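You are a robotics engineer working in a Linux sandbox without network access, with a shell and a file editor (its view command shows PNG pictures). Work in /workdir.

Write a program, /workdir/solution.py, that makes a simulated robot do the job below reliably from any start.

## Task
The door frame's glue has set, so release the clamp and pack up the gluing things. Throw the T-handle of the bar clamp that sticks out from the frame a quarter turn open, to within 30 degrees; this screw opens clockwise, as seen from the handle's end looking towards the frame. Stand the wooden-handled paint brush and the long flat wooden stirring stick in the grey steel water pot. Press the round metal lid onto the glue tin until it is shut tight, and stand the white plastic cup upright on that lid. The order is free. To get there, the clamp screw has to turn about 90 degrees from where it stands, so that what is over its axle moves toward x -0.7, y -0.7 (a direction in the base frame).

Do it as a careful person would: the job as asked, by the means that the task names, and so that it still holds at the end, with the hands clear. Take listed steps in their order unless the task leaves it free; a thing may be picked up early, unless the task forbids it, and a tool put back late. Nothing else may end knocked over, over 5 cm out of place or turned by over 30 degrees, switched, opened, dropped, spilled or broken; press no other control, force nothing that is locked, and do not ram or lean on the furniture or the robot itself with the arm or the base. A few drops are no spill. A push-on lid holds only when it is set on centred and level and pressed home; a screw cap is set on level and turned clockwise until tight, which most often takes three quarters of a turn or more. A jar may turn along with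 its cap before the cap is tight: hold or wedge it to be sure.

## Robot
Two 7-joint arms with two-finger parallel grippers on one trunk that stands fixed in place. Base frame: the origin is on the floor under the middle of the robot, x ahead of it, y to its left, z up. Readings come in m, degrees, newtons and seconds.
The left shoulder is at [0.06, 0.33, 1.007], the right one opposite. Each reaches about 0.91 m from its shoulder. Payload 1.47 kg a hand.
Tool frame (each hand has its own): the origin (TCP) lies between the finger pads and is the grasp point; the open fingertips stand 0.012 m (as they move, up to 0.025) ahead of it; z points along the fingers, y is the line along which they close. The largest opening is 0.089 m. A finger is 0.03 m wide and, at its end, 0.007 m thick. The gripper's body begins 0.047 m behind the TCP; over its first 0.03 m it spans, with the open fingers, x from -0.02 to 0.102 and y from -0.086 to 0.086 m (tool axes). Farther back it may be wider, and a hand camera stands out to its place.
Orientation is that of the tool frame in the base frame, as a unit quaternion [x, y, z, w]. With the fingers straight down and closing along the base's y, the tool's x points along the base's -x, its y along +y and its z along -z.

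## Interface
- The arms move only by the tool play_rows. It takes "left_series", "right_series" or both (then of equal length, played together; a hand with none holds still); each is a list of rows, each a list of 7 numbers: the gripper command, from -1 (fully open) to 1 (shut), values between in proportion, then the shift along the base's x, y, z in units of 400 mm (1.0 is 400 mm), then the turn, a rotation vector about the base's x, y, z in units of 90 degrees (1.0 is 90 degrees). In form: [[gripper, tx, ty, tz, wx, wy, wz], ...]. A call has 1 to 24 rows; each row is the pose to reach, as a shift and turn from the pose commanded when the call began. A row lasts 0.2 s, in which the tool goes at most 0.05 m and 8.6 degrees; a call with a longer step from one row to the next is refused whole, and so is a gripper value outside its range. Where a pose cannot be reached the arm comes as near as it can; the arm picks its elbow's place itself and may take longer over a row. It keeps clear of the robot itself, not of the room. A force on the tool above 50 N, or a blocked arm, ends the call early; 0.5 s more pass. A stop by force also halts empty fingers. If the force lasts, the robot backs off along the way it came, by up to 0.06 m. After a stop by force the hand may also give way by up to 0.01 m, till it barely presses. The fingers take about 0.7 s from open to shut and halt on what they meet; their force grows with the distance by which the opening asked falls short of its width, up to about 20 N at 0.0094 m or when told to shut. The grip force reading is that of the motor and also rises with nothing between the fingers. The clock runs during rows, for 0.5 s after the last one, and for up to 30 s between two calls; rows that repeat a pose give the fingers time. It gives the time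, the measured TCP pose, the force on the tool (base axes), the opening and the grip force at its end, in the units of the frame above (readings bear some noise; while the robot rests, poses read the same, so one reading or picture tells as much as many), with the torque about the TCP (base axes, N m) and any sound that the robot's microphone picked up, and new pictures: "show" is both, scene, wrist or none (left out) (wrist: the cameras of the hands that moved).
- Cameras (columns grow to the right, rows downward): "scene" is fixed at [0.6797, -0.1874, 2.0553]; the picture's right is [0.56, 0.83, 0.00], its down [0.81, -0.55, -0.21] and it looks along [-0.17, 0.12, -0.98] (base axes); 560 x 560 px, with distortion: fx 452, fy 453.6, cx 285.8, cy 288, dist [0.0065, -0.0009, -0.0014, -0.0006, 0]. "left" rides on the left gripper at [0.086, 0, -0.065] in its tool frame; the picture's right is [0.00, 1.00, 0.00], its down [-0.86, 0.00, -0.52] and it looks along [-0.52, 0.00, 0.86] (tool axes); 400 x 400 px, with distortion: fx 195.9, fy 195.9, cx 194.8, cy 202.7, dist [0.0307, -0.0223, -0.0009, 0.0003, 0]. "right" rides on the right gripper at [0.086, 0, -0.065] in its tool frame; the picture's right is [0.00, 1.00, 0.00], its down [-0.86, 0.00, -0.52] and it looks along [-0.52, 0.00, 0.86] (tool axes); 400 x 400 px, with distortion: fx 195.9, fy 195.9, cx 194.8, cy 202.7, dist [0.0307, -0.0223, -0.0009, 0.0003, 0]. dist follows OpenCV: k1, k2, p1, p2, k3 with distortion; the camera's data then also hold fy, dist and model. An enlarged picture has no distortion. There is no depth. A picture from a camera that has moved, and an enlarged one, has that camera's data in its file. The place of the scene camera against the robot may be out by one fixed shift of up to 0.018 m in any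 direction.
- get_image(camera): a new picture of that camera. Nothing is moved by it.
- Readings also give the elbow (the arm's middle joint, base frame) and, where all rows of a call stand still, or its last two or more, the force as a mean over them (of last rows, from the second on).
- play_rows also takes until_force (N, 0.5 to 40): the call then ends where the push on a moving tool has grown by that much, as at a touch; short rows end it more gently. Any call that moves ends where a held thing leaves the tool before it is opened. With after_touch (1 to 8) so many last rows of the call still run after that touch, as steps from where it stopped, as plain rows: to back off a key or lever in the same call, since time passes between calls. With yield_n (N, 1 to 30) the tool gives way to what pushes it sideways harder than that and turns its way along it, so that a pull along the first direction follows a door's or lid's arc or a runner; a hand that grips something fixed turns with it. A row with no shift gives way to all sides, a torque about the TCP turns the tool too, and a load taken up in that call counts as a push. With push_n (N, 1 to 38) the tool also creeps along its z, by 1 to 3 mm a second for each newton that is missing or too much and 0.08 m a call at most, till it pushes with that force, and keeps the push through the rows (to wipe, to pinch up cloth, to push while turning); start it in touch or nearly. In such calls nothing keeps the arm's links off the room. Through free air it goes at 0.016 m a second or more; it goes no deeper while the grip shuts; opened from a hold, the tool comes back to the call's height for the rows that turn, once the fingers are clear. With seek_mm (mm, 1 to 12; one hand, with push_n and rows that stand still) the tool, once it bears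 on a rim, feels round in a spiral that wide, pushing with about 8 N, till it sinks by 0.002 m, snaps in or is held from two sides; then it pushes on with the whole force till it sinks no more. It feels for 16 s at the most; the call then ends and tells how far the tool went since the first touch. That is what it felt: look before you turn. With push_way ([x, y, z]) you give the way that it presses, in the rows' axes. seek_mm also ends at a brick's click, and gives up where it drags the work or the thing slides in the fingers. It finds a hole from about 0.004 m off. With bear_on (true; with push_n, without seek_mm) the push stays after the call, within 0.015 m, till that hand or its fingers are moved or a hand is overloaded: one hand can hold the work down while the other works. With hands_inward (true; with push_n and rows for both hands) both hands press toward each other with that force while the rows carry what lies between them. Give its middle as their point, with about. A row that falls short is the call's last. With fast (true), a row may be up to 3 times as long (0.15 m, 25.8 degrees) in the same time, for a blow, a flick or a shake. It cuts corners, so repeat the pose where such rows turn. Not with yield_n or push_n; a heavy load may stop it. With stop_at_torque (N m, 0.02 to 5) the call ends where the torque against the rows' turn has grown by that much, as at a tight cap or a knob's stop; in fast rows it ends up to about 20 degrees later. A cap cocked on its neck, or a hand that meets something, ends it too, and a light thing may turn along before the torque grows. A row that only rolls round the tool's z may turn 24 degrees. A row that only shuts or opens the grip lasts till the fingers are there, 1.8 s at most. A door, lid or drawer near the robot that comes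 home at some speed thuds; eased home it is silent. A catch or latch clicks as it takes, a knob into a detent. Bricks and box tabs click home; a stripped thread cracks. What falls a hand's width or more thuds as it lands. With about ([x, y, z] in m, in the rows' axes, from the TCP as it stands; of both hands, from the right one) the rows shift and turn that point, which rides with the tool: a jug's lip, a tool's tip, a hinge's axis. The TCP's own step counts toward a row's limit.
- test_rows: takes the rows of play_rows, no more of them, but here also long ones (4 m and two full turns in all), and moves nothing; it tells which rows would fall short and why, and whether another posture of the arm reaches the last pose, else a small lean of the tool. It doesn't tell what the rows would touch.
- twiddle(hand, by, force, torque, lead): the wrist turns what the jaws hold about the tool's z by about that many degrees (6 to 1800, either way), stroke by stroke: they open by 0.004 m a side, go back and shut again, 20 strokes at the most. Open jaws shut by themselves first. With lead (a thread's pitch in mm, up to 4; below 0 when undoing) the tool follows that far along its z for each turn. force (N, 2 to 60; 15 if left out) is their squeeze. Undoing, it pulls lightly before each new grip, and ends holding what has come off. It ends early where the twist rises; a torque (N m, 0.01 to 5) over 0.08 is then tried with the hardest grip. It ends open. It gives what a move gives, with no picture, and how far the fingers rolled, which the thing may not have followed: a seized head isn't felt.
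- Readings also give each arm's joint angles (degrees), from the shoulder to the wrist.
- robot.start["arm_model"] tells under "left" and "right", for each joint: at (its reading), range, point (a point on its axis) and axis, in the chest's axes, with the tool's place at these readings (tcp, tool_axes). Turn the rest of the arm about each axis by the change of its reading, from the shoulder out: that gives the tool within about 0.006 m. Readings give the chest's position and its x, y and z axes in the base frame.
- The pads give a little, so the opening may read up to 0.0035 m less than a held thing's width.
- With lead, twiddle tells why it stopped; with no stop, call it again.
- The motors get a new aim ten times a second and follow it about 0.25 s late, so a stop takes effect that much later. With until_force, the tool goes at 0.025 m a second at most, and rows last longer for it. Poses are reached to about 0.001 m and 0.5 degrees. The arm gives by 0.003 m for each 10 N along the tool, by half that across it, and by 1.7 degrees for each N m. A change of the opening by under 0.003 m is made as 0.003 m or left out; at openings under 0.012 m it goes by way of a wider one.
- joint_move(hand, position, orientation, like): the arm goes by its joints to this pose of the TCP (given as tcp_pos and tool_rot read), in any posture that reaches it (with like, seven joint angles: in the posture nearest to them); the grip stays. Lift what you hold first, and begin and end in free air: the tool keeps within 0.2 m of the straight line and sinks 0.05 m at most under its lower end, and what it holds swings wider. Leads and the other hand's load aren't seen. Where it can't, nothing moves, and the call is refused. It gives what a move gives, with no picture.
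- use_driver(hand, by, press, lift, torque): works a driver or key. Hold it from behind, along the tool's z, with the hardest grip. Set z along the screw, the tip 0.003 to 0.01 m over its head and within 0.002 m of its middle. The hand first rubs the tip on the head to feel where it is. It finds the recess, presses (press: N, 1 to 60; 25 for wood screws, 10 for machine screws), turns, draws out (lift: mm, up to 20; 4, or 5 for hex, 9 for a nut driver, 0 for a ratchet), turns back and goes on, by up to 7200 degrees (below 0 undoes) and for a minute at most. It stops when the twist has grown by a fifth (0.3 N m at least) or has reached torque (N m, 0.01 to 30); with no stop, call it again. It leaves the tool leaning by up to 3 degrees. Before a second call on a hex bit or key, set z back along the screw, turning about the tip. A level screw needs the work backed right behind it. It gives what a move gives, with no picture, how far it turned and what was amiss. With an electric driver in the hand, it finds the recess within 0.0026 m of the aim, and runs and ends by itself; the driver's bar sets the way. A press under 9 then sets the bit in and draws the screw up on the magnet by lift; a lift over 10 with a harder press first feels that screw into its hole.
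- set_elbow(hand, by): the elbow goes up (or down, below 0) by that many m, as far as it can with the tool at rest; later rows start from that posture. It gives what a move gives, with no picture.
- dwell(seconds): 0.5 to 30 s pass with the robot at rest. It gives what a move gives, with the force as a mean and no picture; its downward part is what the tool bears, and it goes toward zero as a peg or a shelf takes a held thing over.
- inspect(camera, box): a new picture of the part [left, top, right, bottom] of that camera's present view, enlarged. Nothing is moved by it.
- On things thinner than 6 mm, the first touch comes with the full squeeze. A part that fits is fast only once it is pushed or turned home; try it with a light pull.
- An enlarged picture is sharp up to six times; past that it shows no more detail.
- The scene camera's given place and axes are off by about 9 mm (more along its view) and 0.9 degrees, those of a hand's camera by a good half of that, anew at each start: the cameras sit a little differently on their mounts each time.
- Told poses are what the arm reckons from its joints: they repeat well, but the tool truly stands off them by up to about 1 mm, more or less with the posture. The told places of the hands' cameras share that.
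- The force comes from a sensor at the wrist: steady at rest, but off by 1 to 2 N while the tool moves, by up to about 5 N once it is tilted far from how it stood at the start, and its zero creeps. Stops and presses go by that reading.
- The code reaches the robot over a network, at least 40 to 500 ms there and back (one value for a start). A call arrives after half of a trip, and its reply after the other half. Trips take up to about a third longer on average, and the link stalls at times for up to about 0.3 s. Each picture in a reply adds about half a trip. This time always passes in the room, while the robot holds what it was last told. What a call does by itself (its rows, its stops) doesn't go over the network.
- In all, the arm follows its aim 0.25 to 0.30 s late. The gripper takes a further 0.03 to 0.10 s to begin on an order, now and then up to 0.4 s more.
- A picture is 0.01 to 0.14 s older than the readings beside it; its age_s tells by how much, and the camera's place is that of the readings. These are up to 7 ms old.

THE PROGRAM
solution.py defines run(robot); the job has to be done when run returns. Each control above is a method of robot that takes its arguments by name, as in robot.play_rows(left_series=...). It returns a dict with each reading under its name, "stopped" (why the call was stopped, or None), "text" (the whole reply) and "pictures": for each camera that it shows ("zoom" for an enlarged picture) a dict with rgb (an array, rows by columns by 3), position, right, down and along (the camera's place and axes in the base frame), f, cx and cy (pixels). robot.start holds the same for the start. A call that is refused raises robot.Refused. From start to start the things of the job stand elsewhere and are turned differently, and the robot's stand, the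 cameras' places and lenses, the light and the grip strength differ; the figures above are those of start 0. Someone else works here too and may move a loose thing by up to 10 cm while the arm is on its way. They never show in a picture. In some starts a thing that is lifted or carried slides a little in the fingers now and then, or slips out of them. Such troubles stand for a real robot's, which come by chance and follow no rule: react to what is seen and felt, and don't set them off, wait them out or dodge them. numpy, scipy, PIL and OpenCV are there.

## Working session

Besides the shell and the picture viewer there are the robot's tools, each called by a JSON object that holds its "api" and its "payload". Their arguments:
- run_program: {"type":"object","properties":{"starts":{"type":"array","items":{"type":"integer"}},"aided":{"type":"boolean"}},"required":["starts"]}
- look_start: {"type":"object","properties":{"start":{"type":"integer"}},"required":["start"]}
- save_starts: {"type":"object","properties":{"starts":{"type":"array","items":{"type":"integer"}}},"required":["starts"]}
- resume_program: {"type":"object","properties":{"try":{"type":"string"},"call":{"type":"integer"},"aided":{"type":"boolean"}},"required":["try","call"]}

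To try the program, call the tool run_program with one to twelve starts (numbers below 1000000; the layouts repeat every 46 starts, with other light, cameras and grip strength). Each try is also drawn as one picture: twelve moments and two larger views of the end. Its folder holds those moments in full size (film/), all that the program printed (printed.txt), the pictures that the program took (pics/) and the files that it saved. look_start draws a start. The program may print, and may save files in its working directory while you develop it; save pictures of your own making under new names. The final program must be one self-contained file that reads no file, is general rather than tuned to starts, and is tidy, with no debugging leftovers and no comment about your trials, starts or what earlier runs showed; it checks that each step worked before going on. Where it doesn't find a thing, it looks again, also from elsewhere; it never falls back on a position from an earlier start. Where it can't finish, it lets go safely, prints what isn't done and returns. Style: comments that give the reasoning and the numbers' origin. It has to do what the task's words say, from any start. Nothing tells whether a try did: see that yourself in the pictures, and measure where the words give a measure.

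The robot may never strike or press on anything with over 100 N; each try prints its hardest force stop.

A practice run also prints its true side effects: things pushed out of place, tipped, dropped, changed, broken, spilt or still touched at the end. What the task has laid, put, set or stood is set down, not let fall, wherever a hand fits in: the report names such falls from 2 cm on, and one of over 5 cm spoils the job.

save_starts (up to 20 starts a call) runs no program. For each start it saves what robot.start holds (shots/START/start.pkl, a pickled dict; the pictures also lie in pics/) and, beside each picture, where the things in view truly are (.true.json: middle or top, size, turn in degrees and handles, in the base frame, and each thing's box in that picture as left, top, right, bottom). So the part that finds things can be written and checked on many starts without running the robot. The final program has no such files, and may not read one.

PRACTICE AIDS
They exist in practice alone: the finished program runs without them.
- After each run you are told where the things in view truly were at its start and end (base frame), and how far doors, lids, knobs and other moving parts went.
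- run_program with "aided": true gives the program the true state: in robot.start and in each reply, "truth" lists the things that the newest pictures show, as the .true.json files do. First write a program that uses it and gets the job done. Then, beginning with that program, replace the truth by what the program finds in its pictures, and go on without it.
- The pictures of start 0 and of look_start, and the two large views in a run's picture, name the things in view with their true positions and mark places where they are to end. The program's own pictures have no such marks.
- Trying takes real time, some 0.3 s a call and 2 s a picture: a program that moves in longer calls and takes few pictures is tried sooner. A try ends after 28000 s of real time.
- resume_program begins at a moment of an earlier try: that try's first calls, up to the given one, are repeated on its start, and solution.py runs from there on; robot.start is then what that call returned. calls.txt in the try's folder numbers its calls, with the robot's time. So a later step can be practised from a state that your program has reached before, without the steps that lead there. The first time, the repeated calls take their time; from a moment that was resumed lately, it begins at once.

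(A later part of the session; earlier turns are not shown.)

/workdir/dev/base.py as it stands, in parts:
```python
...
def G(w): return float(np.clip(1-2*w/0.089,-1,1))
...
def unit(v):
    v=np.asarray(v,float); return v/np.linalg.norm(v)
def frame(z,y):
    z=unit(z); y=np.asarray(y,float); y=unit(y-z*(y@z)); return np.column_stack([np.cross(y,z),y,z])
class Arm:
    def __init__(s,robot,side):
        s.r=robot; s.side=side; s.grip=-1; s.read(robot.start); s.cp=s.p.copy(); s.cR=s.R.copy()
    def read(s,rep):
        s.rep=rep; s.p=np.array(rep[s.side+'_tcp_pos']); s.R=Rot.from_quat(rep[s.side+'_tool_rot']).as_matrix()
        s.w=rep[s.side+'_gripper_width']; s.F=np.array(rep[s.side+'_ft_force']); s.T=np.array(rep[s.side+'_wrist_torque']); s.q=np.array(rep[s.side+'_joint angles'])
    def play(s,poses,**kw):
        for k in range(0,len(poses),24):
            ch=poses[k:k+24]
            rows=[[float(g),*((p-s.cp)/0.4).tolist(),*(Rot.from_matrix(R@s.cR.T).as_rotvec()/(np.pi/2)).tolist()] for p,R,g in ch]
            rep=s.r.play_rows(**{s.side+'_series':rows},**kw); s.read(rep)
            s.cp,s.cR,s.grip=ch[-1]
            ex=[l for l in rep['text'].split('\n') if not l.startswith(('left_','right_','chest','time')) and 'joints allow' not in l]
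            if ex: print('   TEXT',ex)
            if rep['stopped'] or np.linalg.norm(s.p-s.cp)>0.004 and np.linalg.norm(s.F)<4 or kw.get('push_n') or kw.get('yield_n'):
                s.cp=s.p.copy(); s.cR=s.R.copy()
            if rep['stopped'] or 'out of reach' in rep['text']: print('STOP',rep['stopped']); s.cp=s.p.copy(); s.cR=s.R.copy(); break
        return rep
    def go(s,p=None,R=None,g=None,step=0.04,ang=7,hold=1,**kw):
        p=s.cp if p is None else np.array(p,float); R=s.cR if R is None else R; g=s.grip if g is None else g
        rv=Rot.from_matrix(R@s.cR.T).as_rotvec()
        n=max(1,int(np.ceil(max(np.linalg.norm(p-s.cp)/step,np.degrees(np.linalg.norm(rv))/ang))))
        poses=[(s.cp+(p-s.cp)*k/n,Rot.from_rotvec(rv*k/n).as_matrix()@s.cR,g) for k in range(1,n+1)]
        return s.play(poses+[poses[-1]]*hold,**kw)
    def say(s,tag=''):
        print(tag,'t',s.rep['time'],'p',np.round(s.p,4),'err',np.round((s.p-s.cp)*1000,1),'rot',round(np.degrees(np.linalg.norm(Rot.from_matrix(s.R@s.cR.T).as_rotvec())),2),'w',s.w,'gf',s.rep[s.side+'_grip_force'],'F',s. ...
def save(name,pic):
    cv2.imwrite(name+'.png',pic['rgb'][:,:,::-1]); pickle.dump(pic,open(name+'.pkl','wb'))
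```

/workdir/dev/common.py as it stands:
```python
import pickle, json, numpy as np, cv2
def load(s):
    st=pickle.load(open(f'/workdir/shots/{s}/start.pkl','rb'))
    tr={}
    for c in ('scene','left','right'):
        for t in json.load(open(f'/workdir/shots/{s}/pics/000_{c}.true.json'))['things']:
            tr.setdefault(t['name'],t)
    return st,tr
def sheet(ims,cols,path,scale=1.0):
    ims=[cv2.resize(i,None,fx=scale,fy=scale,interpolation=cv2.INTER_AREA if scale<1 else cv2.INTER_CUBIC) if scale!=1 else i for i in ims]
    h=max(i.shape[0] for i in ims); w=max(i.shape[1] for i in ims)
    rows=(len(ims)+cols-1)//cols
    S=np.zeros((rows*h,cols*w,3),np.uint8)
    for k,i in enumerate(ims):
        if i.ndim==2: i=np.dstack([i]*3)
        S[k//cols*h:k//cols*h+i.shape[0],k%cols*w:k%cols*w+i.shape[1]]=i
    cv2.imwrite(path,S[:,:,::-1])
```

View /workdir/viz/a.png

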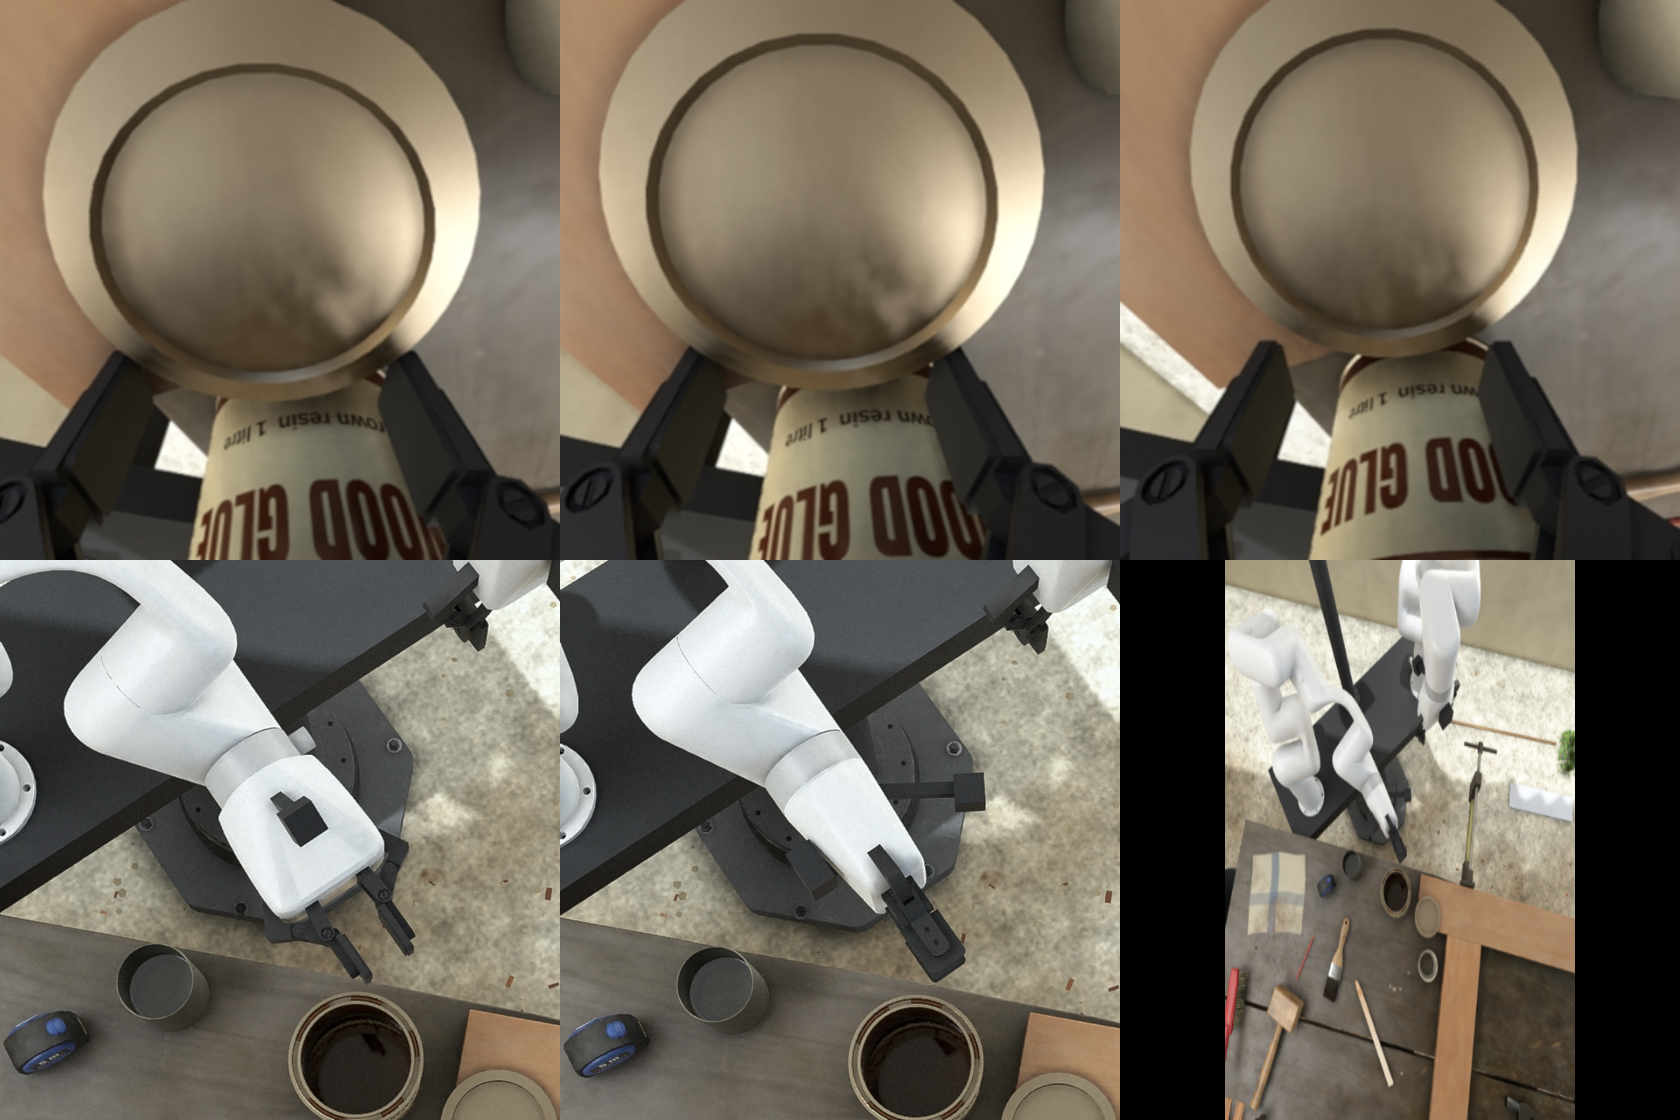

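```bash
cd /workdir
cat > dev/ex4.py <<'E'
def run(robot):
    T={t['name']:t for t in robot.start['truth']}
    R=Arm(robot,'right'); L=Arm(robot,'left')
    c=robot.start['pictures']['scene']
    def box(p,h):
        d=np.array(p)-c['position']; u=c['cx']+c['f']*(d@c['right'])/(d@c['along']); v=c['cy']+c['f']*(d@c['down'])/(d@c['along']); return [int(u-h),int(v-h),int(u+h),int(v+h)]
    def tru(n):
        for cam in ('scene','right','left'):
            for t in robot.get_image(camera=cam)['truth']:
                if t['name']==n: return t
    def Dn(a): return frame([0,0,-1],[-np.sin(np.radians(a)),np.cos(np.radians(a)),0])
    R.go([0.45,-0.3,1.1],Dn(-80)); R.go([0.45,-0.3,1.1],Dn(-160))
    lid=np.array(T['tin lid']['centre']); tin=np.array(T['glue tin']['centre'])
    u=unit([1,1,0]); v=unit([-1,1,0])
    R.go([lid[0],lid[1],1.05],Dn(180+45),g=G(0.02),hold=3)
    p=lid-v*0.01+u*0.005
    R.go([p[0],p[1],0.885]); R.go([p[0],p[1],0.85],step=0.003,until_force=2,hold=0); R.say('lid centre')
    R.go(R.cp+[0,0,-0.001]); R.say('pressed')
    for k in range(4):
        R.go(R.cp+v*0.02+u*0.003,step=0.005,hold=0); R.say('drag'); print(tru('tin lid'))
    R.go(R.cp+[0,0,0.05]); R.go([0.5,-0.1,1.1])
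    save('g0',robot.inspect(camera='scene',box=box(lid+v*0.08,60))['pictures']['zoom'])
    pickle.dump(robot.start['pictures']['scene'],open('sc.pkl','wb'))
E
cat dev/base.py dev/ex4.py > solution.py
cd dev; python3 -c "
from common import *
d='../runs/008_start0/'
out=[]
p2,R2=pickle.load(open(d+'g2pose.pkl','rb'))
R1=np.array([[0,0,1],[0,-1,0],[1,0,0.]]).T; R1=np.column_stack([[0,0,1],[0,-1,0],[1,0,0]])
off=np.array([0,0,0.])
for n,R,ax in (('g1',R1,1),('g2',R2,0)):
    c=pickle.load(open(d+n+'.pkl','rb'))
    a,z=np.meshgrid(np.arange(-0.13,0.13,0.0004),np.arange(0.05,-0.3,-0.0004))
    P=p2+a[...,None]*R[:,ax]+z[...,None]*R[:,2]-c['position']
    U=c['cx']+c['f']*(P@c['right'])/(P@c['along']); V=c['cy']+c['f']*(P@c['down'])/(P@c['along'])
    im=cv2.remap(c['rgb'],U.astype('f'),V.astype('f'),cv2.INTER_LINEAR); im=(255*(im/255)**0.6).astype('uint8')
    for t in np.arange(-0.12,0.13,0.02): x=int((t+0.13)/0.0004); im[:,x]=(255,0,0) if abs(t)<1e-6 else (0,160,255); cv2.putText(im,'%d'%round(t*1000),(x+2,12),0,0.4,(255,255,0))
    for t in np.arange(0.04,-0.3,-0.02): y=int((0.05-t)/0.0004); im[y]=(255,0,0) if abs(t)<1e-6 else (0,160,255); cv2.putText(im,'%d'%round(t*1000),(2,y-2),0,0.4,(255,255,0))
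    out.append(im)
sheet(out,2,'../viz/a.png')"
```

```text
(no output)
```

{"api": "run_program", "payload": {"starts": [0], "aided": true}}

```text
start 0: the program ran to its end; ended at 26 s after 17 calls; force stops 0; side effects: none; picture: runs/009_start0/film.png
truly, at the start (base frame, m): clamp screw middle [0.495, 0.322, 0.824], turned to -0.0 degrees (shut -5400.0, open 1980.0); paint brush middle [0.546, -0.461, 0.808], turned -53.0 degrees; brush water pot middle [0.38, -0.27, 0.847], turned -37.0 degrees; glue tin middle [0.551, -0.158, 0.869], turned 52.0 degrees; stirring stick middle [0.785, -0.437, 0.804], turned 176.0 degrees; glue cup middle [0.773, -0.154, 0.838], turned 52.0 degrees; tin lid middle [0.665, -0.085, 0.847], turned 45.0 degrees; tape measure middle [0.354, -0.396, 0.833], turned 85.0 degrees
truly, at the end (base frame, m): clamp screw middle [0.495, 0.322, 0.824], turned to -0.0 degrees (shut -5400.0, open 1980.0); paint brush middle [0.546, -0.461, 0.808], turned -53.0 degrees; brush water pot middle [0.38, -0.27, 0.847], turned -37.0 degrees; glue tin middle [0.551, -0.158, 0.869], turned 52.0 degrees; stirring stick middle [0.785, -0.437, 0.804], turned 176.0 degrees; glue cup middle [0.773, -0.154, 0.838], turned 52.0 degrees; tin lid middle [0.621, -0.024, 0.847], turned 45.0 degrees; tape measure middle [0.354, -0.396, 0.833], turned 85.0 degrees; clamp jaw middle [0.678, 0.137, 0.784], slid to -0.0 (shut -0.06, open 0.022)
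truly, parts that move: clamp screw turns from -5400 (shut) to 1980 (open) degrees: -0 at the start, -0 to -0 on the way, -0 at the end; clamp jaw slides from -60 (shut) to 22 (open) mm: -0 at the start, -0 to -0 on the way, -0 at the end
   TEXT ["stopped in row 5 (right hand): the force on the tool changed by as much as was asked; the commanded pose now lies on the row's line, as far along as the tool got"]
STOP stopped in row 5 (right hand): the force on the tool changed by as much as was asked; the commanded pose now lies on the row's line, as far along as the tool got
lid centre t 13.3 p [ 0.676  -0.0886  0.8758] err [0. 0. 0.] rot 0.0 w 0.0201 gf 0.1 F [ 0.2 -0.3  0.9] T [ 0.03 -0.01  0.  ] q [ 33.   45.  -18.5  68.8  14.   68.4 -30.7]
pressed t 14.4 p [ 0.676  -0.0885  0.8758] err [0.  0.1 1. ] rot 0.11 w 0.0201 gf 0.2 F [ 0.  -0.2  2.4] T [ 0.01 -0.01 -0.01] q [ 33.   45.  -18.5  68.8  14.   68.4 -30.7]
drag t 16.1 p [ 0.6639 -0.0724  0.8756] err [-0.1 -0.1  0.8] rot 0.11 w 0.0201 gf 0.6 F [ 0.8 -1.2  2.6] T [ 0.02 -0.01 -0.01] q [ 35.   43.6 -18.4  71.1  13.6  67.4 -29. ]
{'name': 'tin lid', 'centre': [0.655, -0.071, 0.847], 'size': [0.11, 0.11, 0.007], 'yaw': 45.0, 'tilt': 0, 'foot_top_z': [0.843, 0.85]}
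drag t 18.2 p [ 0.6521 -0.0557  0.876 ] err [0.1 0.4 1.2] rot 0.11 w 0.0201 gf 0.4 F [ 0.9 -0.8  2.5] T [ 0.    0.   -0.02] q [ 36.8  42.5 -18.1  72.9  13.2  66.6 -27.1]
{'name': 'tin lid', 'centre': [0.644, -0.055, 0.847], 'size': [0.11, 0.11, 0.007], 'yaw': 45.0, 'tilt': 0, 'foot_top_z': [0.843, 0.85]}
drag t 20.2 p [ 0.6398 -0.0399  0.8758] err [-0.1 -0.1  1. ] rot 0.16 w 0.0201 gf 0.1 F [-0.1 -1.4  3.1] T [0.01 0.   0.  ] q [ 38.6  41.5 -17.8  74.5  12.8  66.  -25.3]
{'name': 'tin lid', 'centre': [0.633, -0.04, 0.847], 'size': [0.11, 0.11, 0.007], 'yaw': 45.0, 'tilt': 0, 'foot_top_z': [0.843, 0.851]}
drag t 22.2 p [ 0.6283 -0.0238  0.8758] err [ 0.4 -0.3  1. ] rot 0.11 w 0.0201 gf 0.1 F [ 0.9 -1.2  2.7] T [0.   0.01 0.01] q [ 40.3  40.7 -17.5  75.7  12.4  65.4 -23.5]
{'name': 'tin lid', 'centre': [0.621, -0.024, 0.847], 'size': [0.11, 0.11, 0.007], 'yaw': 45.0, 'tilt': 0, 'foot_top_z': [0.843, 0.85]}
```

View /workdir/viz/a.png

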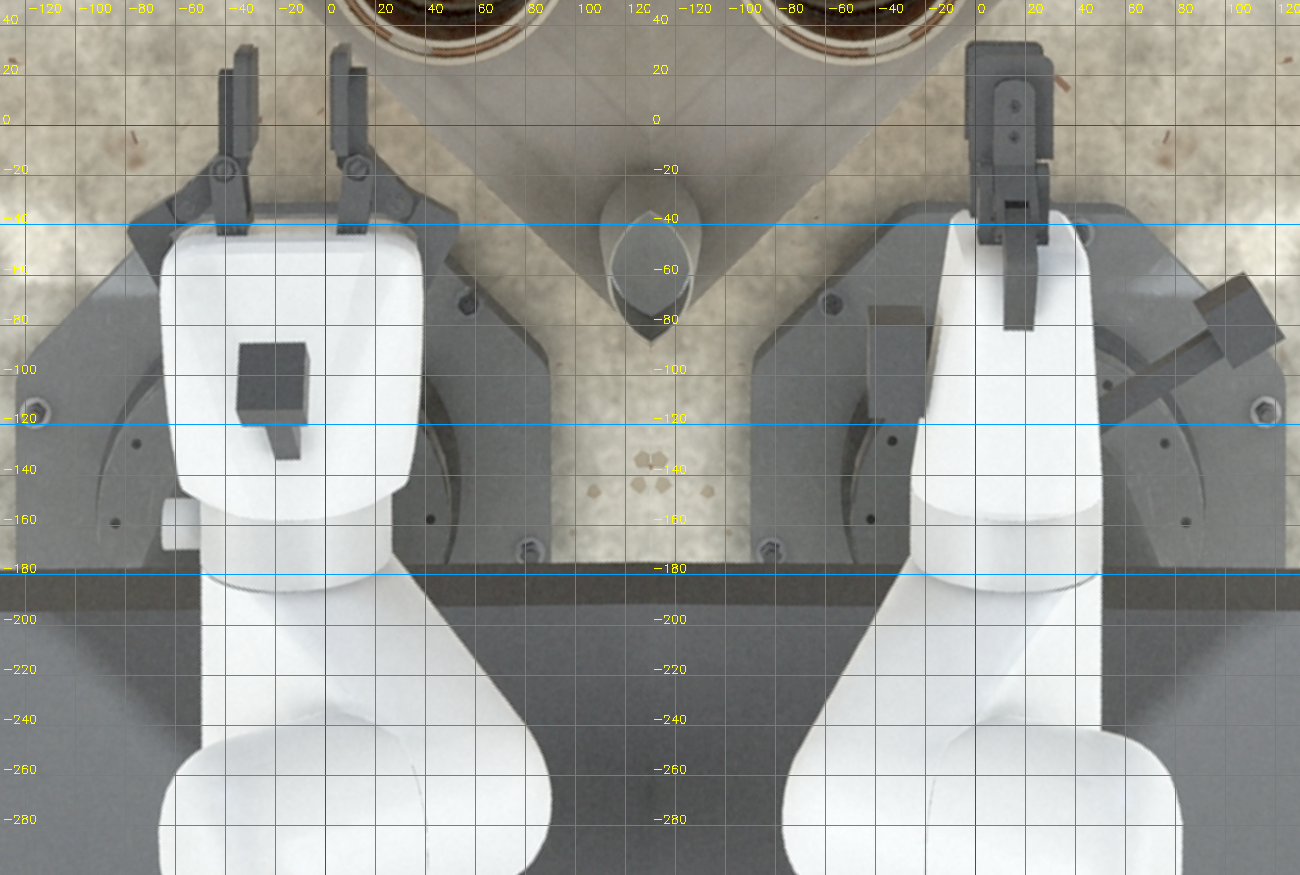

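```bash
cd /workdir
cd dev; cat >> common.py <<'E'
def proj(c,P):
    d=np.asarray(P,float)-c['position']; z=d@c['along']; x=(d@c['right'])/z; y=(d@c['down'])/z
    if 'dist' in c:
        k1,k2,p1,p2,k3=c['dist']; r2=x*x+y*y; k=1+k1*r2+k2*r2*r2+k3*r2**3
        x,y=x*k+2*p1*x*y+p2*(r2+2*x*x), y*k+p1*(r2+2*y*y)+2*p2*x*y
    return np.stack([c['cx']+c['f']*x,c['cy']+c.get('fy',c['f'])*y],-1)
def rect(c,o,u,v,hu,hv,res,grid=0.02):
    a,b=np.meshgrid(np.arange(-hu,hu,res),np.arange(hv,-hv,-res))
    uv=proj(c,np.array(o)+a[...,None]*np.array(u)+b[...,None]*np.array(v)).astype('f')
    im=cv2.remap(c['rgb'],uv[...,0],uv[...,1],cv2.INTER_LINEAR)
    if grid:
        ov=im.copy()
        for t in np.arange(-20,21)*grid:
            x=int(round((t+hu)/res)); y=int(round((hv-t)/res))
            if 0<=x<im.shape[1]: ov[:,x]=(255,0,0) if t==0 else (0,160,255); cv2.putText(ov,'%d'%round(t*1000),(x+2,12),0,0.4,(255,255,0))
            if 0<=y<im.shape[0]: ov[y]=(255,0,0) if t==0 else (0,160,255); cv2.putText(ov,'%d'%round(t*1000),(2,y-2),0,0.4,(255,255,0))
        im=cv2.addWeighted(im,0.4,ov,0.6,0)
    return im
E
python3 -c "
from common import *
c=pickle.load(open('../runs/009_start0/g0.pkl','rb')); c2=pickle.load(open('../runs/005_start0/z_clamp.pkl','rb'))
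s=.5**.5
sheet([rect(c,[0.621,-0.024,0.847],[s,s,0],[-s,s,0],0.13,0.13,0.0004),rect(c2,[0.444,0.373,0.824],[s,s,0],[-s,s,0],0.13,0.13,0.0004)],2,'../viz/a.png')"
```

```text
(no output)
```

View /workdir/viz/a.png

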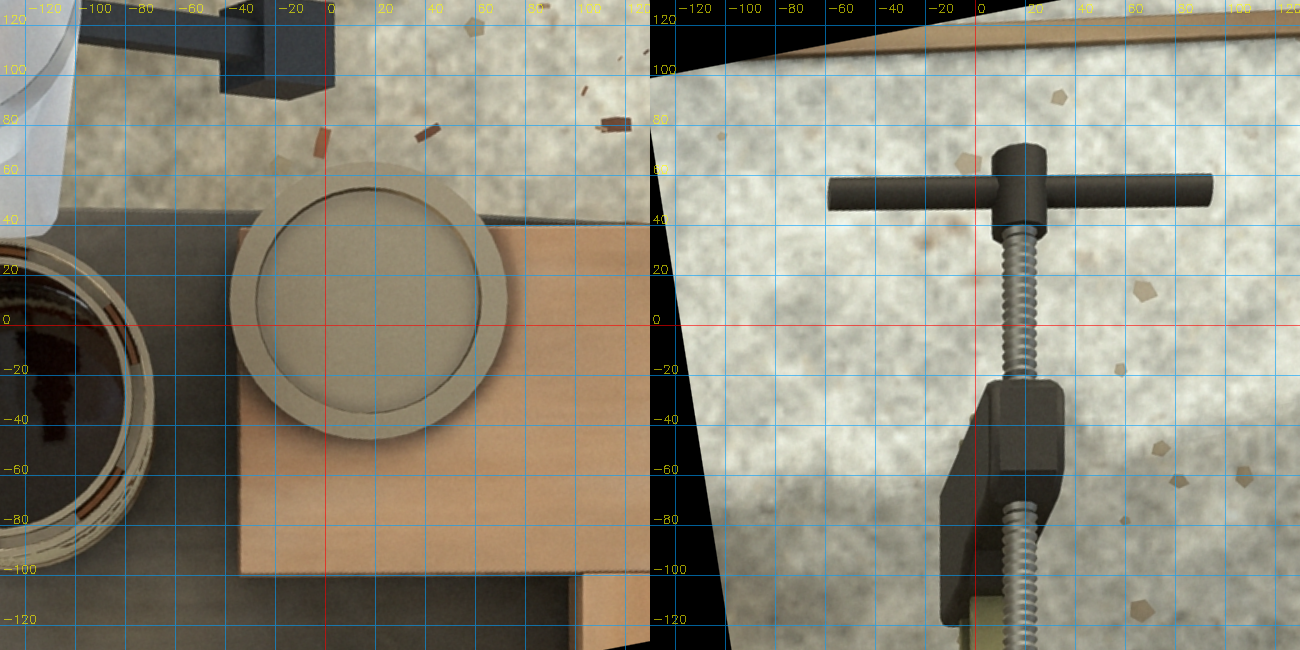

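```bash
cd /workdir
python3 - <<'E'
s=open('dev/base.py').read()
s=s.replace("s.read(robot.start); s.cp","s.read(robot.start if 'time' in robot.start else robot.dwell(seconds=0.5)); s.grip=G(s.w); s.cp")
s=s.replace("    def say(","""    def jm(s,p,R,like=None):
        kw={} if like is None else {'like':list(like)}
        rep=s.r.joint_move(hand=s.side,position=[float(x) for x in p],orientation=Rot.from_matrix(R).as_quat().tolist(),**kw); s.read(rep); s.cp=np.array(p,float); s.cR=R
    def say(""")
s=s.replace("if ex: print('   TEXT',ex)","ex=[l[:150] for l in ex if 'changed by as much' not in l]\n            if ex: print('   TEXT',ex)").replace("print('STOP',rep['stopped']); s.cp","s.cp")
s+='''
def Dn(a): return frame([0,0,-1],[-np.sin(np.radians(a)),np.cos(np.radians(a)),0])
class Dev:
    def __init__(s,robot):
        s.r=robot; s.c=robot.get_image(camera='scene')['pictures']['scene']
    def tru(s,n):
        for cam in ('scene','right','left'):
            for t in s.r.get_image(camera=cam)['truth']:
                if t['name']==n: return {k:v for k,v in t.items() if k not in('size','shut_open','moves')}
    def zoom(s,name,p,h,cam='scene'):
        c=s.c if cam=='scene' else s.r.get_image(camera=cam)['pictures'][cam]
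        d=np.array(p)-c['position']; u=c['cx']+c['f']*(d@c['right'])/(d@c['along']); v=c['cy']+c['f']*(d@c['down'])/(d@c['along']); n=c['rgb'].shape[0]
        u=np.clip(u,h,n-h); v=np.clip(v,h,n-h)
        save(name,s.r.inspect(camera=cam,box=[int(u-h),int(v-h),int(u+h),int(v+h)])['pictures']['zoom'])
def aim(A,cam,target,y=None):
    a=unit(np.array(target)-cam); y=unit(np.cross([0,0,1],a)) if y is None else unit(y-a*(a@y))
    B=np.column_stack([np.cross(y,a),y,a]); a0=unit([-0.52,0,0.86]); B0=np.column_stack([np.cross([0,1,0],a0),[0,1,0],a0])
    R=B@B0.T; return np.array(cam)-R@np.array([0.086,0,-0.065]),R
'''
open('dev/base.py','w').write(s)
E
cat > dev/ex5.py <<'E'
def run(robot):
    D=Dev(robot); R=Arm(robot,'right'); L=Arm(robot,'left')
    lid=np.array(D.tru('tin lid')['centre']); tin=np.array(D.tru('glue tin')['centre']); lid[2]=0.8465
    u=unit([1,1,0]); v=unit([-1,1,0]); Z=np.array([0,0,1.])
    L.go([0.35,0.5,1.2])
    a=unit(-v+0.3*u)
    H=frame(a,Z); print(H)
    R.go(g=G(0.024),hold=3)
    R.jm(lid-a*0.11+Z*0.2,H); R.say('jm')
    R.go(lid-a*0.11); R.say('pre')
    R.go(lid-a*0.064,step=0.005,until_force=3); R.say('in')
    R.go(g=1,hold=4); R.say('shut'); print(D.tru('tin lid'))
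    R.go(R.cp+Z*0.02,step=0.01); R.say('lift'); print(D.tru('tin lid'))
    R.go(R.cp+Z*0.11,step=0.02); R.say('lift'); print(D.tru('tin lid'))
    b=unit([0.8,-0.6,0]); 
    R.go(np.array([tin[0],tin[1],0.97])-b*(0.064+0.021),frame(b,Z),step=0.02); R.say('over'); print(D.tru('tin lid'))
    D.zoom('g0',tin+Z*0.08,60)
    p,Q=aim(L,np.array([0.62,0.12,0.97]),tin+Z*0.08,-np.cross(Z,tin-[0.62,0.12,0.97])*-1)
    L.jm(p+Z*0.15,Q); L.go(p); L.say('look')
    D.zoom('g1',tin+Z*0.08,50,'left')
E
cat dev/base.py dev/ex5.py > solution.py
```

```text
(no output)
```

{"api": "resume_program", "payload": {"try": "009_start0", "call": 16, "aided": true}}

```text
start 0: the program ran to its end; ended at 57 s after 21 calls; force stops 0; side effects: glue tin/cap is still touched; picture: runs/010_start0/film.png
truly, at the start (base frame, m): clamp screw middle [0.495, 0.322, 0.824], turned to -0.0 degrees (shut -5400.0, open 1980.0); paint brush middle [0.546, -0.461, 0.808], turned -53.0 degrees; brush water pot middle [0.38, -0.27, 0.847], turned -37.0 degrees; glue tin middle [0.551, -0.158, 0.869], turned 52.0 degrees; stirring stick middle [0.785, -0.437, 0.804], turned 176.0 degrees; glue cup middle [0.773, -0.154, 0.838], turned 52.0 degrees; tin lid middle [0.665, -0.085, 0.847], turned 45.0 degrees; tape measure middle [0.354, -0.396, 0.833], turned 85.0 degrees
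truly, at the end (base frame, m): clamp screw middle [0.495, 0.322, 0.824], turned to -0.0 degrees (shut -5400.0, open 1980.0); paint brush middle [0.546, -0.461, 0.808], turned -53.0 degrees; brush water pot middle [0.38, -0.27, 0.847], turned -37.0 degrees; glue tin middle [0.551, -0.158, 0.869], turned 52.0 degrees; stirring stick middle [0.785, -0.437, 0.804], turned 176.0 degrees; glue cup middle [0.773, -0.154, 0.838], turned 52.0 degrees; tin lid middle [0.535, -0.145, 0.971], turned 37.0 degrees; clamp jaw middle [0.678, 0.137, 0.784], slid to -0.0 (shut -0.06, open 0.022); tape measure middle [0.354, -0.396, 0.833], turned 85.0 degrees
truly, parts that move: clamp screw turns from -5400 (shut) to 1980 (open) degrees: -0 at the start, -0 to -0 on the way, -0 at the end; clamp jaw slides from -60 (shut) to 22 (open) mm: -0 at the start, -0 to -0 on the way, -0 at the end
[[ 0.47409982  0.          0.8804711 ]
 [ 0.8804711   0.         -0.47409982]
 [-0.          1.          0.        ]]
jm t 34.2 p [0.5239 0.0284 1.0465] err [-0.2  0.2  0. ] rot 0.22 w 0.0239 gf 0.0 F [ 0.3 -0.5 -0.1] T [-0.01 -0.02  0.05] q [ 72.   23.8 -11.  106.4 -86.4  87.3  40. ]
pre t 36.1 p [0.5244 0.0283 0.8462] err [ 0.3  0.1 -0.3] rot 0.22 w 0.0239 gf 0.0 F [ 0.2 -0.5  0. ] T [ 0.01 -0.01  0.05] q [ 69.7  48.4  -8.7 100.8 -84.7  85.6  58.8]
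in t 39.0 p [0.5649 0.0057 0.8464] err [ 0.3 -0.6 -0.1] rot 0.32 w 0.0239 gf 0.2 F [ 0.2 -0.3  0. ] T [ 0.   -0.01  0.03] q [ 66.1  48.7 -10.9 100.6 -88.1  81.5  59. ]
shut t 41.2 p [0.5647 0.006  0.8468] err [ 0.1 -0.3  0.3] rot 0.22 w 0.0072 gf 19.9 F [0.2 0.2 2. ] T [-0.07 -0.02  0.05] q [ 66.2  48.7 -11.  100.6 -88.1  81.6  58.9]
{'name': 'tin lid', 'centre': [0.621, -0.024, 0.848], 'yaw': 45.0, 'tilt': 2, 'foot_top_z': [0.843, 0.854]}
lift t 43.0 p [0.5646 0.006  0.8663] err [-0.  -0.3 -0.2] rot 0.32 w 0.0072 gf 19.8 F [ 0.1 -0.3 -0.5] T [-0.01 -0.02  0.03] q [ 66.3  45.8 -11.1 101.9 -88.2  81.6  57.5]
{'name': 'tin lid', 'centre': [0.621, -0.024, 0.867], 'yaw': 45.0, 'tilt': 2, 'foot_top_z': [0.862, 0.873]}
lift t 45.4 p [0.5645 0.0058 0.9767] err [-0.1 -0.5  0.2] rot 0.32 w 0.0072 gf 19.2 F [ 0.2 -0.3 -0.2] T [0.   0.01 0.02] q [ 67.1  31.5 -12.  106.3 -89.2  82.1  47.6]
{'name': 'tin lid', 'centre': [0.621, -0.024, 0.978], 'yaw': 45.0, 'tilt': 2, 'foot_top_z': [0.972, 0.983]}
over t 48.1 p [ 0.4832 -0.1074  0.97  ] err [ 0.2 -0.4  0. ] rot 0.23 w 0.0072 gf 20.0 F [ 0.2 -0.3 -0.4] T [ 0.   -0.01  0.03] q [ 69.6  16.9 -11.  129.2 -83.4  90.6  55.6]
{'name': 'tin lid', 'centre': [0.534, -0.145, 0.971], 'yaw': 37.0, 'tilt': 2, 'foot_top_z': [0.966, 0.977]}
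look t 56.4 p [0.595  0.0203 1.0021] err [-0.2  0.  -0.4] rot 0.16 w 0.0889 gf 0.1 F [ 0.  -0.2 -0.4] T [ 0.01 -0.02  0.03] q [12.3 27.2  0.2 87.9 56.7 76.9 68.3]
```

```bash
cd /workdir/dev; python3 -c "
from common import *
d='../runs/010_start0/'
sheet([cv2.resize(cv2.imread(d+n+'.png')[:,:,::-1],(600,600)) for n in ('g0','g1')],2,'../viz/a.png')"; tail -5 ../runs/010_start0/calls.txt
```

```text
33 48.6 s inspect
34 54.5 s joint_move
35 56.4 s play_rows
36 56.6 s get_image
37 56.9 s inspect
```

View /workdir/viz/a.png

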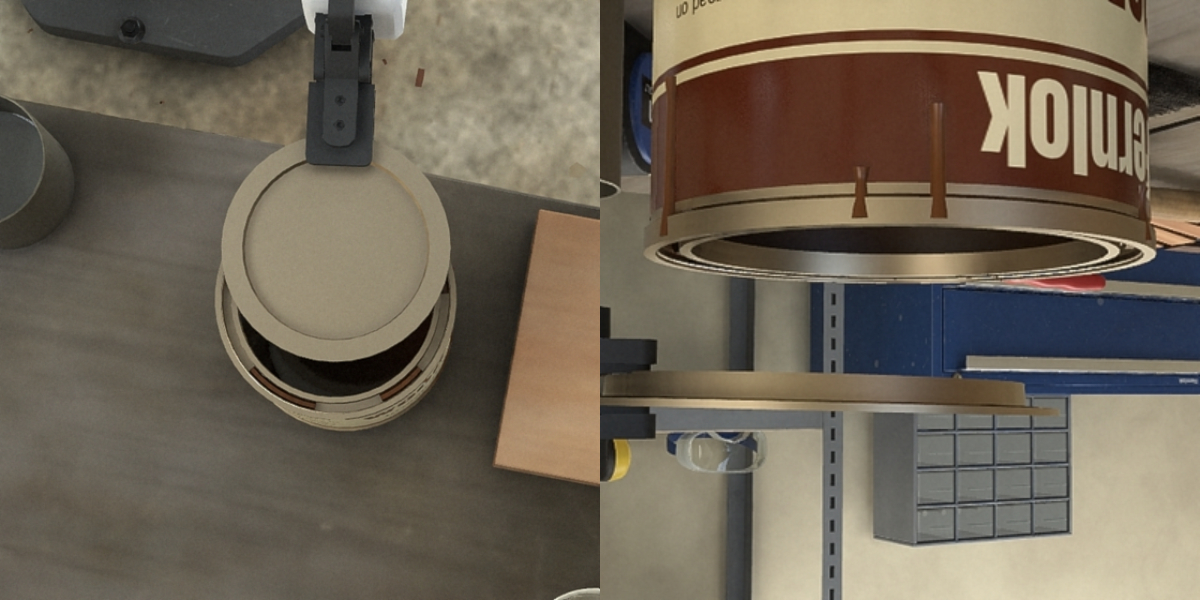

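```bash
cd /workdir
cat > dev/ex6.py <<'E'
def run(robot):
    D=Dev(robot); R=Arm(robot,'right'); L=Arm(robot,'left'); R.grip=1
    tin=np.array(D.tru('glue tin')['centre']); Z=np.array([0,0,1.])
    R.go(R.cp-Z*0.018); R.go(R.cp-Z*0.02,step=0.002,until_force=1.5,hold=0); R.say('down'); print(D.tru('tin lid'))
    D.zoom('g0',tin+Z*0.08,50,'left')
    R.go(g=G(0.018),hold=3); R.say('open'); print(D.tru('tin lid'))
    R.go(R.cp-R.cR[:,2]*0.05,step=0.01); R.say('back'); print(D.tru('tin lid'))
    D.zoom('g1',tin+Z*0.08,50,'left')
    R.go(R.cp+Z*0.12)
    lid=np.array(D.tru('tin lid')['centre'])
    R.jm([lid[0],lid[1],1.08],Dn(200)); R.say('jm')
    R.go([lid[0],lid[1],0.985]); 
    d=tin-lid; d[2]=0; n=np.linalg.norm(d); d/=n
    R.go([lid[0],lid[1],0.95],step=0.002,until_force=2,hold=0); R.say('touch')
    R.go(R.cp-Z*0.001)
    for k in range(12):
        R.go(R.cp+d*(0.005 if k<3 else 0.0012),step=0.002,hold=1); t=D.tru('tin lid'); print(k,np.round(R.p,4),R.F,t['centre'],t['tilt'],t['foot_top_z'],D.tru('glue tin')['centre'])
    D.zoom('g2',tin+Z*0.08,50,'left')
E
cat dev/base.py dev/ex6.py > solution.py
```

```text
(no output)
```

{"api": "resume_program", "payload": {"try": "010_start0", "call": 35, "aided": true}}

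```text
start 0: the program ran to its end; ended at 100 s after 57 calls; force stops 0; side effects: none; picture: runs/011_start0/film.png
truly, at the start (base frame, m): clamp screw middle [0.495, 0.322, 0.824], turned to -0.0 degrees (shut -5400.0, open 1980.0); paint brush middle [0.546, -0.461, 0.808], turned -53.0 degrees; brush water pot middle [0.38, -0.27, 0.847], turned -37.0 degrees; glue tin middle [0.551, -0.158, 0.869], turned 52.0 degrees; stirring stick middle [0.785, -0.437, 0.804], turned 176.0 degrees; glue cup middle [0.773, -0.154, 0.838], turned 52.0 degrees; tin lid middle [0.665, -0.085, 0.847], turned 45.0 degrees; tape measure middle [0.354, -0.396, 0.833], turned 85.0 degrees
truly, at the end (base frame, m): clamp screw middle [0.495, 0.322, 0.824], turned to -0.0 degrees (shut -5400.0, open 1980.0); paint brush middle [0.546, -0.461, 0.808], turned -53.0 degrees; brush water pot middle [0.38, -0.27, 0.847], turned -37.0 degrees; glue tin middle [0.551, -0.158, 0.869], turned 52.0 degrees; stirring stick middle [0.785, -0.437, 0.804], turned 176.0 degrees; glue cup middle [0.773, -0.154, 0.838], turned 52.0 degrees; tin lid middle [0.551, -0.158, 0.94], turned 39.0 degrees; clamp jaw middle [0.678, 0.137, 0.784], slid to -0.0 (shut -0.06, open 0.022); tape measure middle [0.354, -0.396, 0.833], turned 85.0 degrees
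truly, parts that move: clamp screw turns from -5400 (shut) to 1980 (open) degrees: -0 at the start, -0 to -0 on the way, -0 at the end; clamp jaw slides from -60 (shut) to 22 (open) mm: -0 at the start, -0 to -0 on the way, -0 at the end
down t 60.4 p [ 0.4832 -0.1071  0.9415] err [0. 0. 0.] rot 0.0 w 0.0072 gf 20.3 F [ 0.3 -0.3  0.4] T [0.01 0.   0.03] q [ 71.7  21.5 -13.3 128.5 -82.4  88.9  59. ]
{'name': 'tin lid', 'centre': [0.535, -0.145, 0.942], 'yaw': 37.0, 'tilt': 1, 'foot_top_z': [0.937, 0.947]}
open t 63.0 p [ 0.4832 -0.1071  0.9415] err [0. 0. 0.] rot 0.0 w 0.0179 gf 0.1 F [ 0.2 -0.3  0.2] T [0.01 0.02 0.03] q [ 71.7  21.5 -13.3 128.5 -82.4  88.9  59. ]
{'name': 'tin lid', 'centre': [0.535, -0.145, 0.941], 'yaw': 37.0, 'tilt': 0, 'foot_top_z': [0.938, 0.945]}
back t 65.3 p [ 0.4429 -0.0772  0.9414] err [-0.2  0.  -0.1] rot 0.0 w 0.0179 gf 0.1 F [ 0.3 -0.5  0. ] T [-0.01 -0.01  0.04] q [ 75.3  22.3  -9.7 126.7 -77.   93.7  58.7]
{'name': 'tin lid', 'centre': [0.535, -0.145, 0.941], 'yaw': 37.0, 'tilt': 0, 'foot_top_z': [0.938, 0.945]}
jm t 70.7 p [ 0.5353 -0.145   1.0806] err [0.3 0.  0.6] rot 0.18 w 0.0179 gf 0.2 F [ 0.2 -0.2 -0.1] T [ 0.02  0.03 -0.01] q [10.8  6.3 11.3 90.9 -1.2 82.8  2.2]
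touch t 75.0 p [ 0.5353 -0.1449  0.9704] err [0. 0. 0.] rot 0.0 w 0.0179 gf 0.0 F [-0.2  0.   0.7] T [-0.03  0.03  0.  ] q [ 10.7   7.7  11.1 107.3  -1.6  65.1   2.5]
0 [ 0.5389 -0.148   0.9702] [-0.8  0.5  3.1] [0.538, -0.147, 0.941] 0 [0.938, 0.945] [0.551, -0.158, 0.869]
1 [ 0.5424 -0.1511  0.9701] [-1.1  0.8  3.2] [0.541, -0.151, 0.941] 0 [0.938, 0.945] [0.551, -0.158, 0.869]
2 [ 0.546  -0.1542  0.97  ] [-1.   1.1  3.3] [0.545, -0.154, 0.941] 1 [0.937, 0.946] [0.551, -0.158, 0.869]
3 [ 0.5468 -0.1549  0.9699] [-1.3  0.8  3.4] [0.546, -0.154, 0.941] 1 [0.937, 0.946] [0.551, -0.158, 0.869]
4 [ 0.5484 -0.1556  0.97  ] [-0.8  0.8  2.9] [0.547, -0.155, 0.94] 4 [0.932, 0.948] [0.551, -0.158, 0.869]
5 [ 0.5492 -0.1565  0.9698] [-0.7  0.2  2. ] [0.548, -0.156, 0.94] 4 [0.932, 0.948] [0.551, -0.158, 0.869]
6 [ 0.5499 -0.1582  0.9699] [-0.2  0.   0.7] [0.549, -0.156, 0.941] 1 [0.936, 0.946] [0.551, -0.158, 0.869]
7 [ 0.5517 -0.158   0.9699] [0. 0. 0.] [0.551, -0.158, 0.94] 0 [0.936, 0.943] [0.551, -0.158, 0.869]
8 [ 0.5518 -0.1596  0.9687] [ 0.   0.  -0.1] [0.551, -0.158, 0.94] 0 [0.936, 0.943] [0.551, -0.158, 0.869]
9 [ 0.5528 -0.1601  0.9689] [ 0.   0.  -0.1] [0.551, -0.158, 0.94] 0 [0.936, 0.943] [0.551, -0.158, 0.869]
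10 [ 0.5534 -0.1605  0.9691] [ 0.   0.  -0.3] [0.551, -0.158, 0.94] 0 [0.936, 0.943] [0.551, -0.158, 0.869]
11 [ 0.5554 -0.1616  0.9691] [ 0.1  0.  -0.1] [0.551, -0.158, 0.94] 0 [0.936, 0.943] [0.551, -0.158, 0.869]
```

```bash
cd /workdir; tail -3 runs/011_start0/calls.txt; cat > dev/ex7.py <<'E'
def run(robot):
    D=Dev(robot); R=Arm(robot,'right'); L=Arm(robot,'left')
    tin=np.array(D.tru('glue tin')['centre']); Z=np.array([0,0,1.])
    R.go([tin[0],tin[1],0.975]); 
    R.go([tin[0],tin[1],0.95],step=0.002,until_force=2,hold=0); R.say('touch')
    for k in range(12):
        R.go(R.cp-Z*0.0012,hold=2); t=D.tru('tin lid'); print(k,np.round(R.p,4),np.round(R.cp[2],4),R.F,t['centre'],t['tilt'],t['foot_top_z'],[l for l in R.rep['text'].split('\n') if 'sound' in l or 'heard' in l])
    R.go(R.cp+Z*0.02)
    R.go([tin[0],tin[1],0.95],step=0.002,until_force=2,hold=0); R.say('touch')
    R.go(R.cp+Z*0.1)
    D.zoom('g2',tin+Z*0.08,50,'left')
    D.zoom('g3',tin+Z*0.07,150,'right')
E
cat dev/base.py dev/ex7.py > solution.py
```

```text
90 99.6 s get_image
91 99.9 s get_image
92 100.2 s inspect
```

{"api": "resume_program", "payload": {"try": "011_start0", "call": 90, "aided": true}}

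```text
start 0: the program ran to its end; ended at 129 s after 35 calls; force stops 0; side effects: none; picture: runs/012_start0/film.png
truly, at the start (base frame, m): clamp screw middle [0.495, 0.322, 0.824], turned to -0.0 degrees (shut -5400.0, open 1980.0); paint brush middle [0.546, -0.461, 0.808], turned -53.0 degrees; brush water pot middle [0.38, -0.27, 0.847], turned -37.0 degrees; glue tin middle [0.551, -0.158, 0.869], turned 52.0 degrees; stirring stick middle [0.785, -0.437, 0.804], turned 176.0 degrees; glue cup middle [0.773, -0.154, 0.838], turned 52.0 degrees; tin lid middle [0.665, -0.085, 0.847], turned 45.0 degrees; tape measure middle [0.354, -0.396, 0.833], turned 85.0 degrees
truly, at the end (base frame, m): clamp screw middle [0.495, 0.322, 0.824], turned to -0.0 degrees (shut -5400.0, open 1980.0); paint brush middle [0.546, -0.461, 0.808], turned -53.0 degrees; brush water pot middle [0.38, -0.27, 0.847], turned -37.0 degrees; glue tin middle [0.551, -0.157, 0.869], turned 52.0 degrees; stirring stick middle [0.785, -0.437, 0.804], turned 176.0 degrees; glue cup middle [0.773, -0.154, 0.838], turned 52.0 degrees; tin lid middle [0.551, -0.157, 0.938], turned 39.0 degrees; clamp jaw middle [0.678, 0.137, 0.784], slid to -0.0 (shut -0.06, open 0.022); tape measure middle [0.354, -0.396, 0.833], turned 85.0 degrees
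truly, parts that move: clamp screw turns from -5400 (shut) to 1980 (open) degrees: -0 at the start, -0 to -0 on the way, -0 at the end; clamp jaw slides from -60 (shut) to 22 (open) mm: -0 at the start, -0 to -0 on the way, -0 at the end
touch t 103.2 p [ 0.5504 -0.1586  0.9685] err [0. 0. 0.] rot 0.0 w 0.0179 gf 0.1 F [0.  0.1 0.7] T [-0.03  0.03  0.  ] q [  9.7   9.5  10.3 105.2  -1.9  65.3   0.6]
0 [ 0.5505 -0.1585  0.9685] 0.9673 [0.4 0.2 2.5] [0.551, -0.158, 0.94] 0 [0.936, 0.943] []
1 [ 0.5505 -0.1584  0.9684] 0.9661 [-0.2 -0.1  4.2] [0.551, -0.158, 0.94] 0 [0.936, 0.943] []
2 [ 0.5506 -0.1583  0.9683] 0.9649 [-1.1 -0.3  5.9] [0.551, -0.158, 0.94] 0 [0.936, 0.943] []
3 [ 0.5506 -0.1582  0.9682] 0.9637 [-2.6 -0.9  8.8] [0.551, -0.158, 0.94] 0 [0.936, 0.943] []
4 [ 0.5506 -0.1581  0.9682] 0.9625 [-3.3 -1.3 10.5] [0.551, -0.157, 0.94] 0 [0.936, 0.943] []
5 [ 0.5507 -0.1581  0.9681] 0.9613 [-4.  -1.5 12. ] [0.551, -0.157, 0.94] 0 [0.936, 0.943] []
6 [ 0.5507 -0.1581  0.9681] 0.9601 [-4.7 -1.6 13.5] [0.551, -0.157, 0.94] 0 [0.936, 0.943] []
7 [ 0.5508 -0.1579  0.968 ] 0.9589 [-5.3 -1.9 15. ] [0.551, -0.157, 0.939] 0 [0.936, 0.943] []
8 [ 0.5508 -0.1579  0.968 ] 0.9577 [-6.1 -2.2 16.6] [0.552, -0.157, 0.939] 0 [0.936, 0.943] []
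9 [ 0.5509 -0.1578  0.9679] 0.9565 [-6.9 -2.6 18.1] [0.552, -0.157, 0.939] 0 [0.936, 0.943] []
10 [ 0.5509 -0.1578  0.9678] 0.9553 [-7.6 -2.8 19.5] [0.552, -0.157, 0.939] 0 [0.936, 0.943] []
   TEXT ['heard: snap']
11 [ 0.5509 -0.1579  0.9668] 0.9541 [-7.4 -2.6 20.7] [0.551, -0.157, 0.938] 0 [0.935, 0.942] ['heard: snap']
touch t 125.9 p [ 0.5511 -0.1582  0.9671] err [0. 0. 0.] rot 0.0 w 0.0179 gf 0.1 F [0.1 0.  0.8] T [-0.02  0.05 -0.01] q [  9.7   9.7  10.3 105.2  -1.9  65.2   0.7]
```

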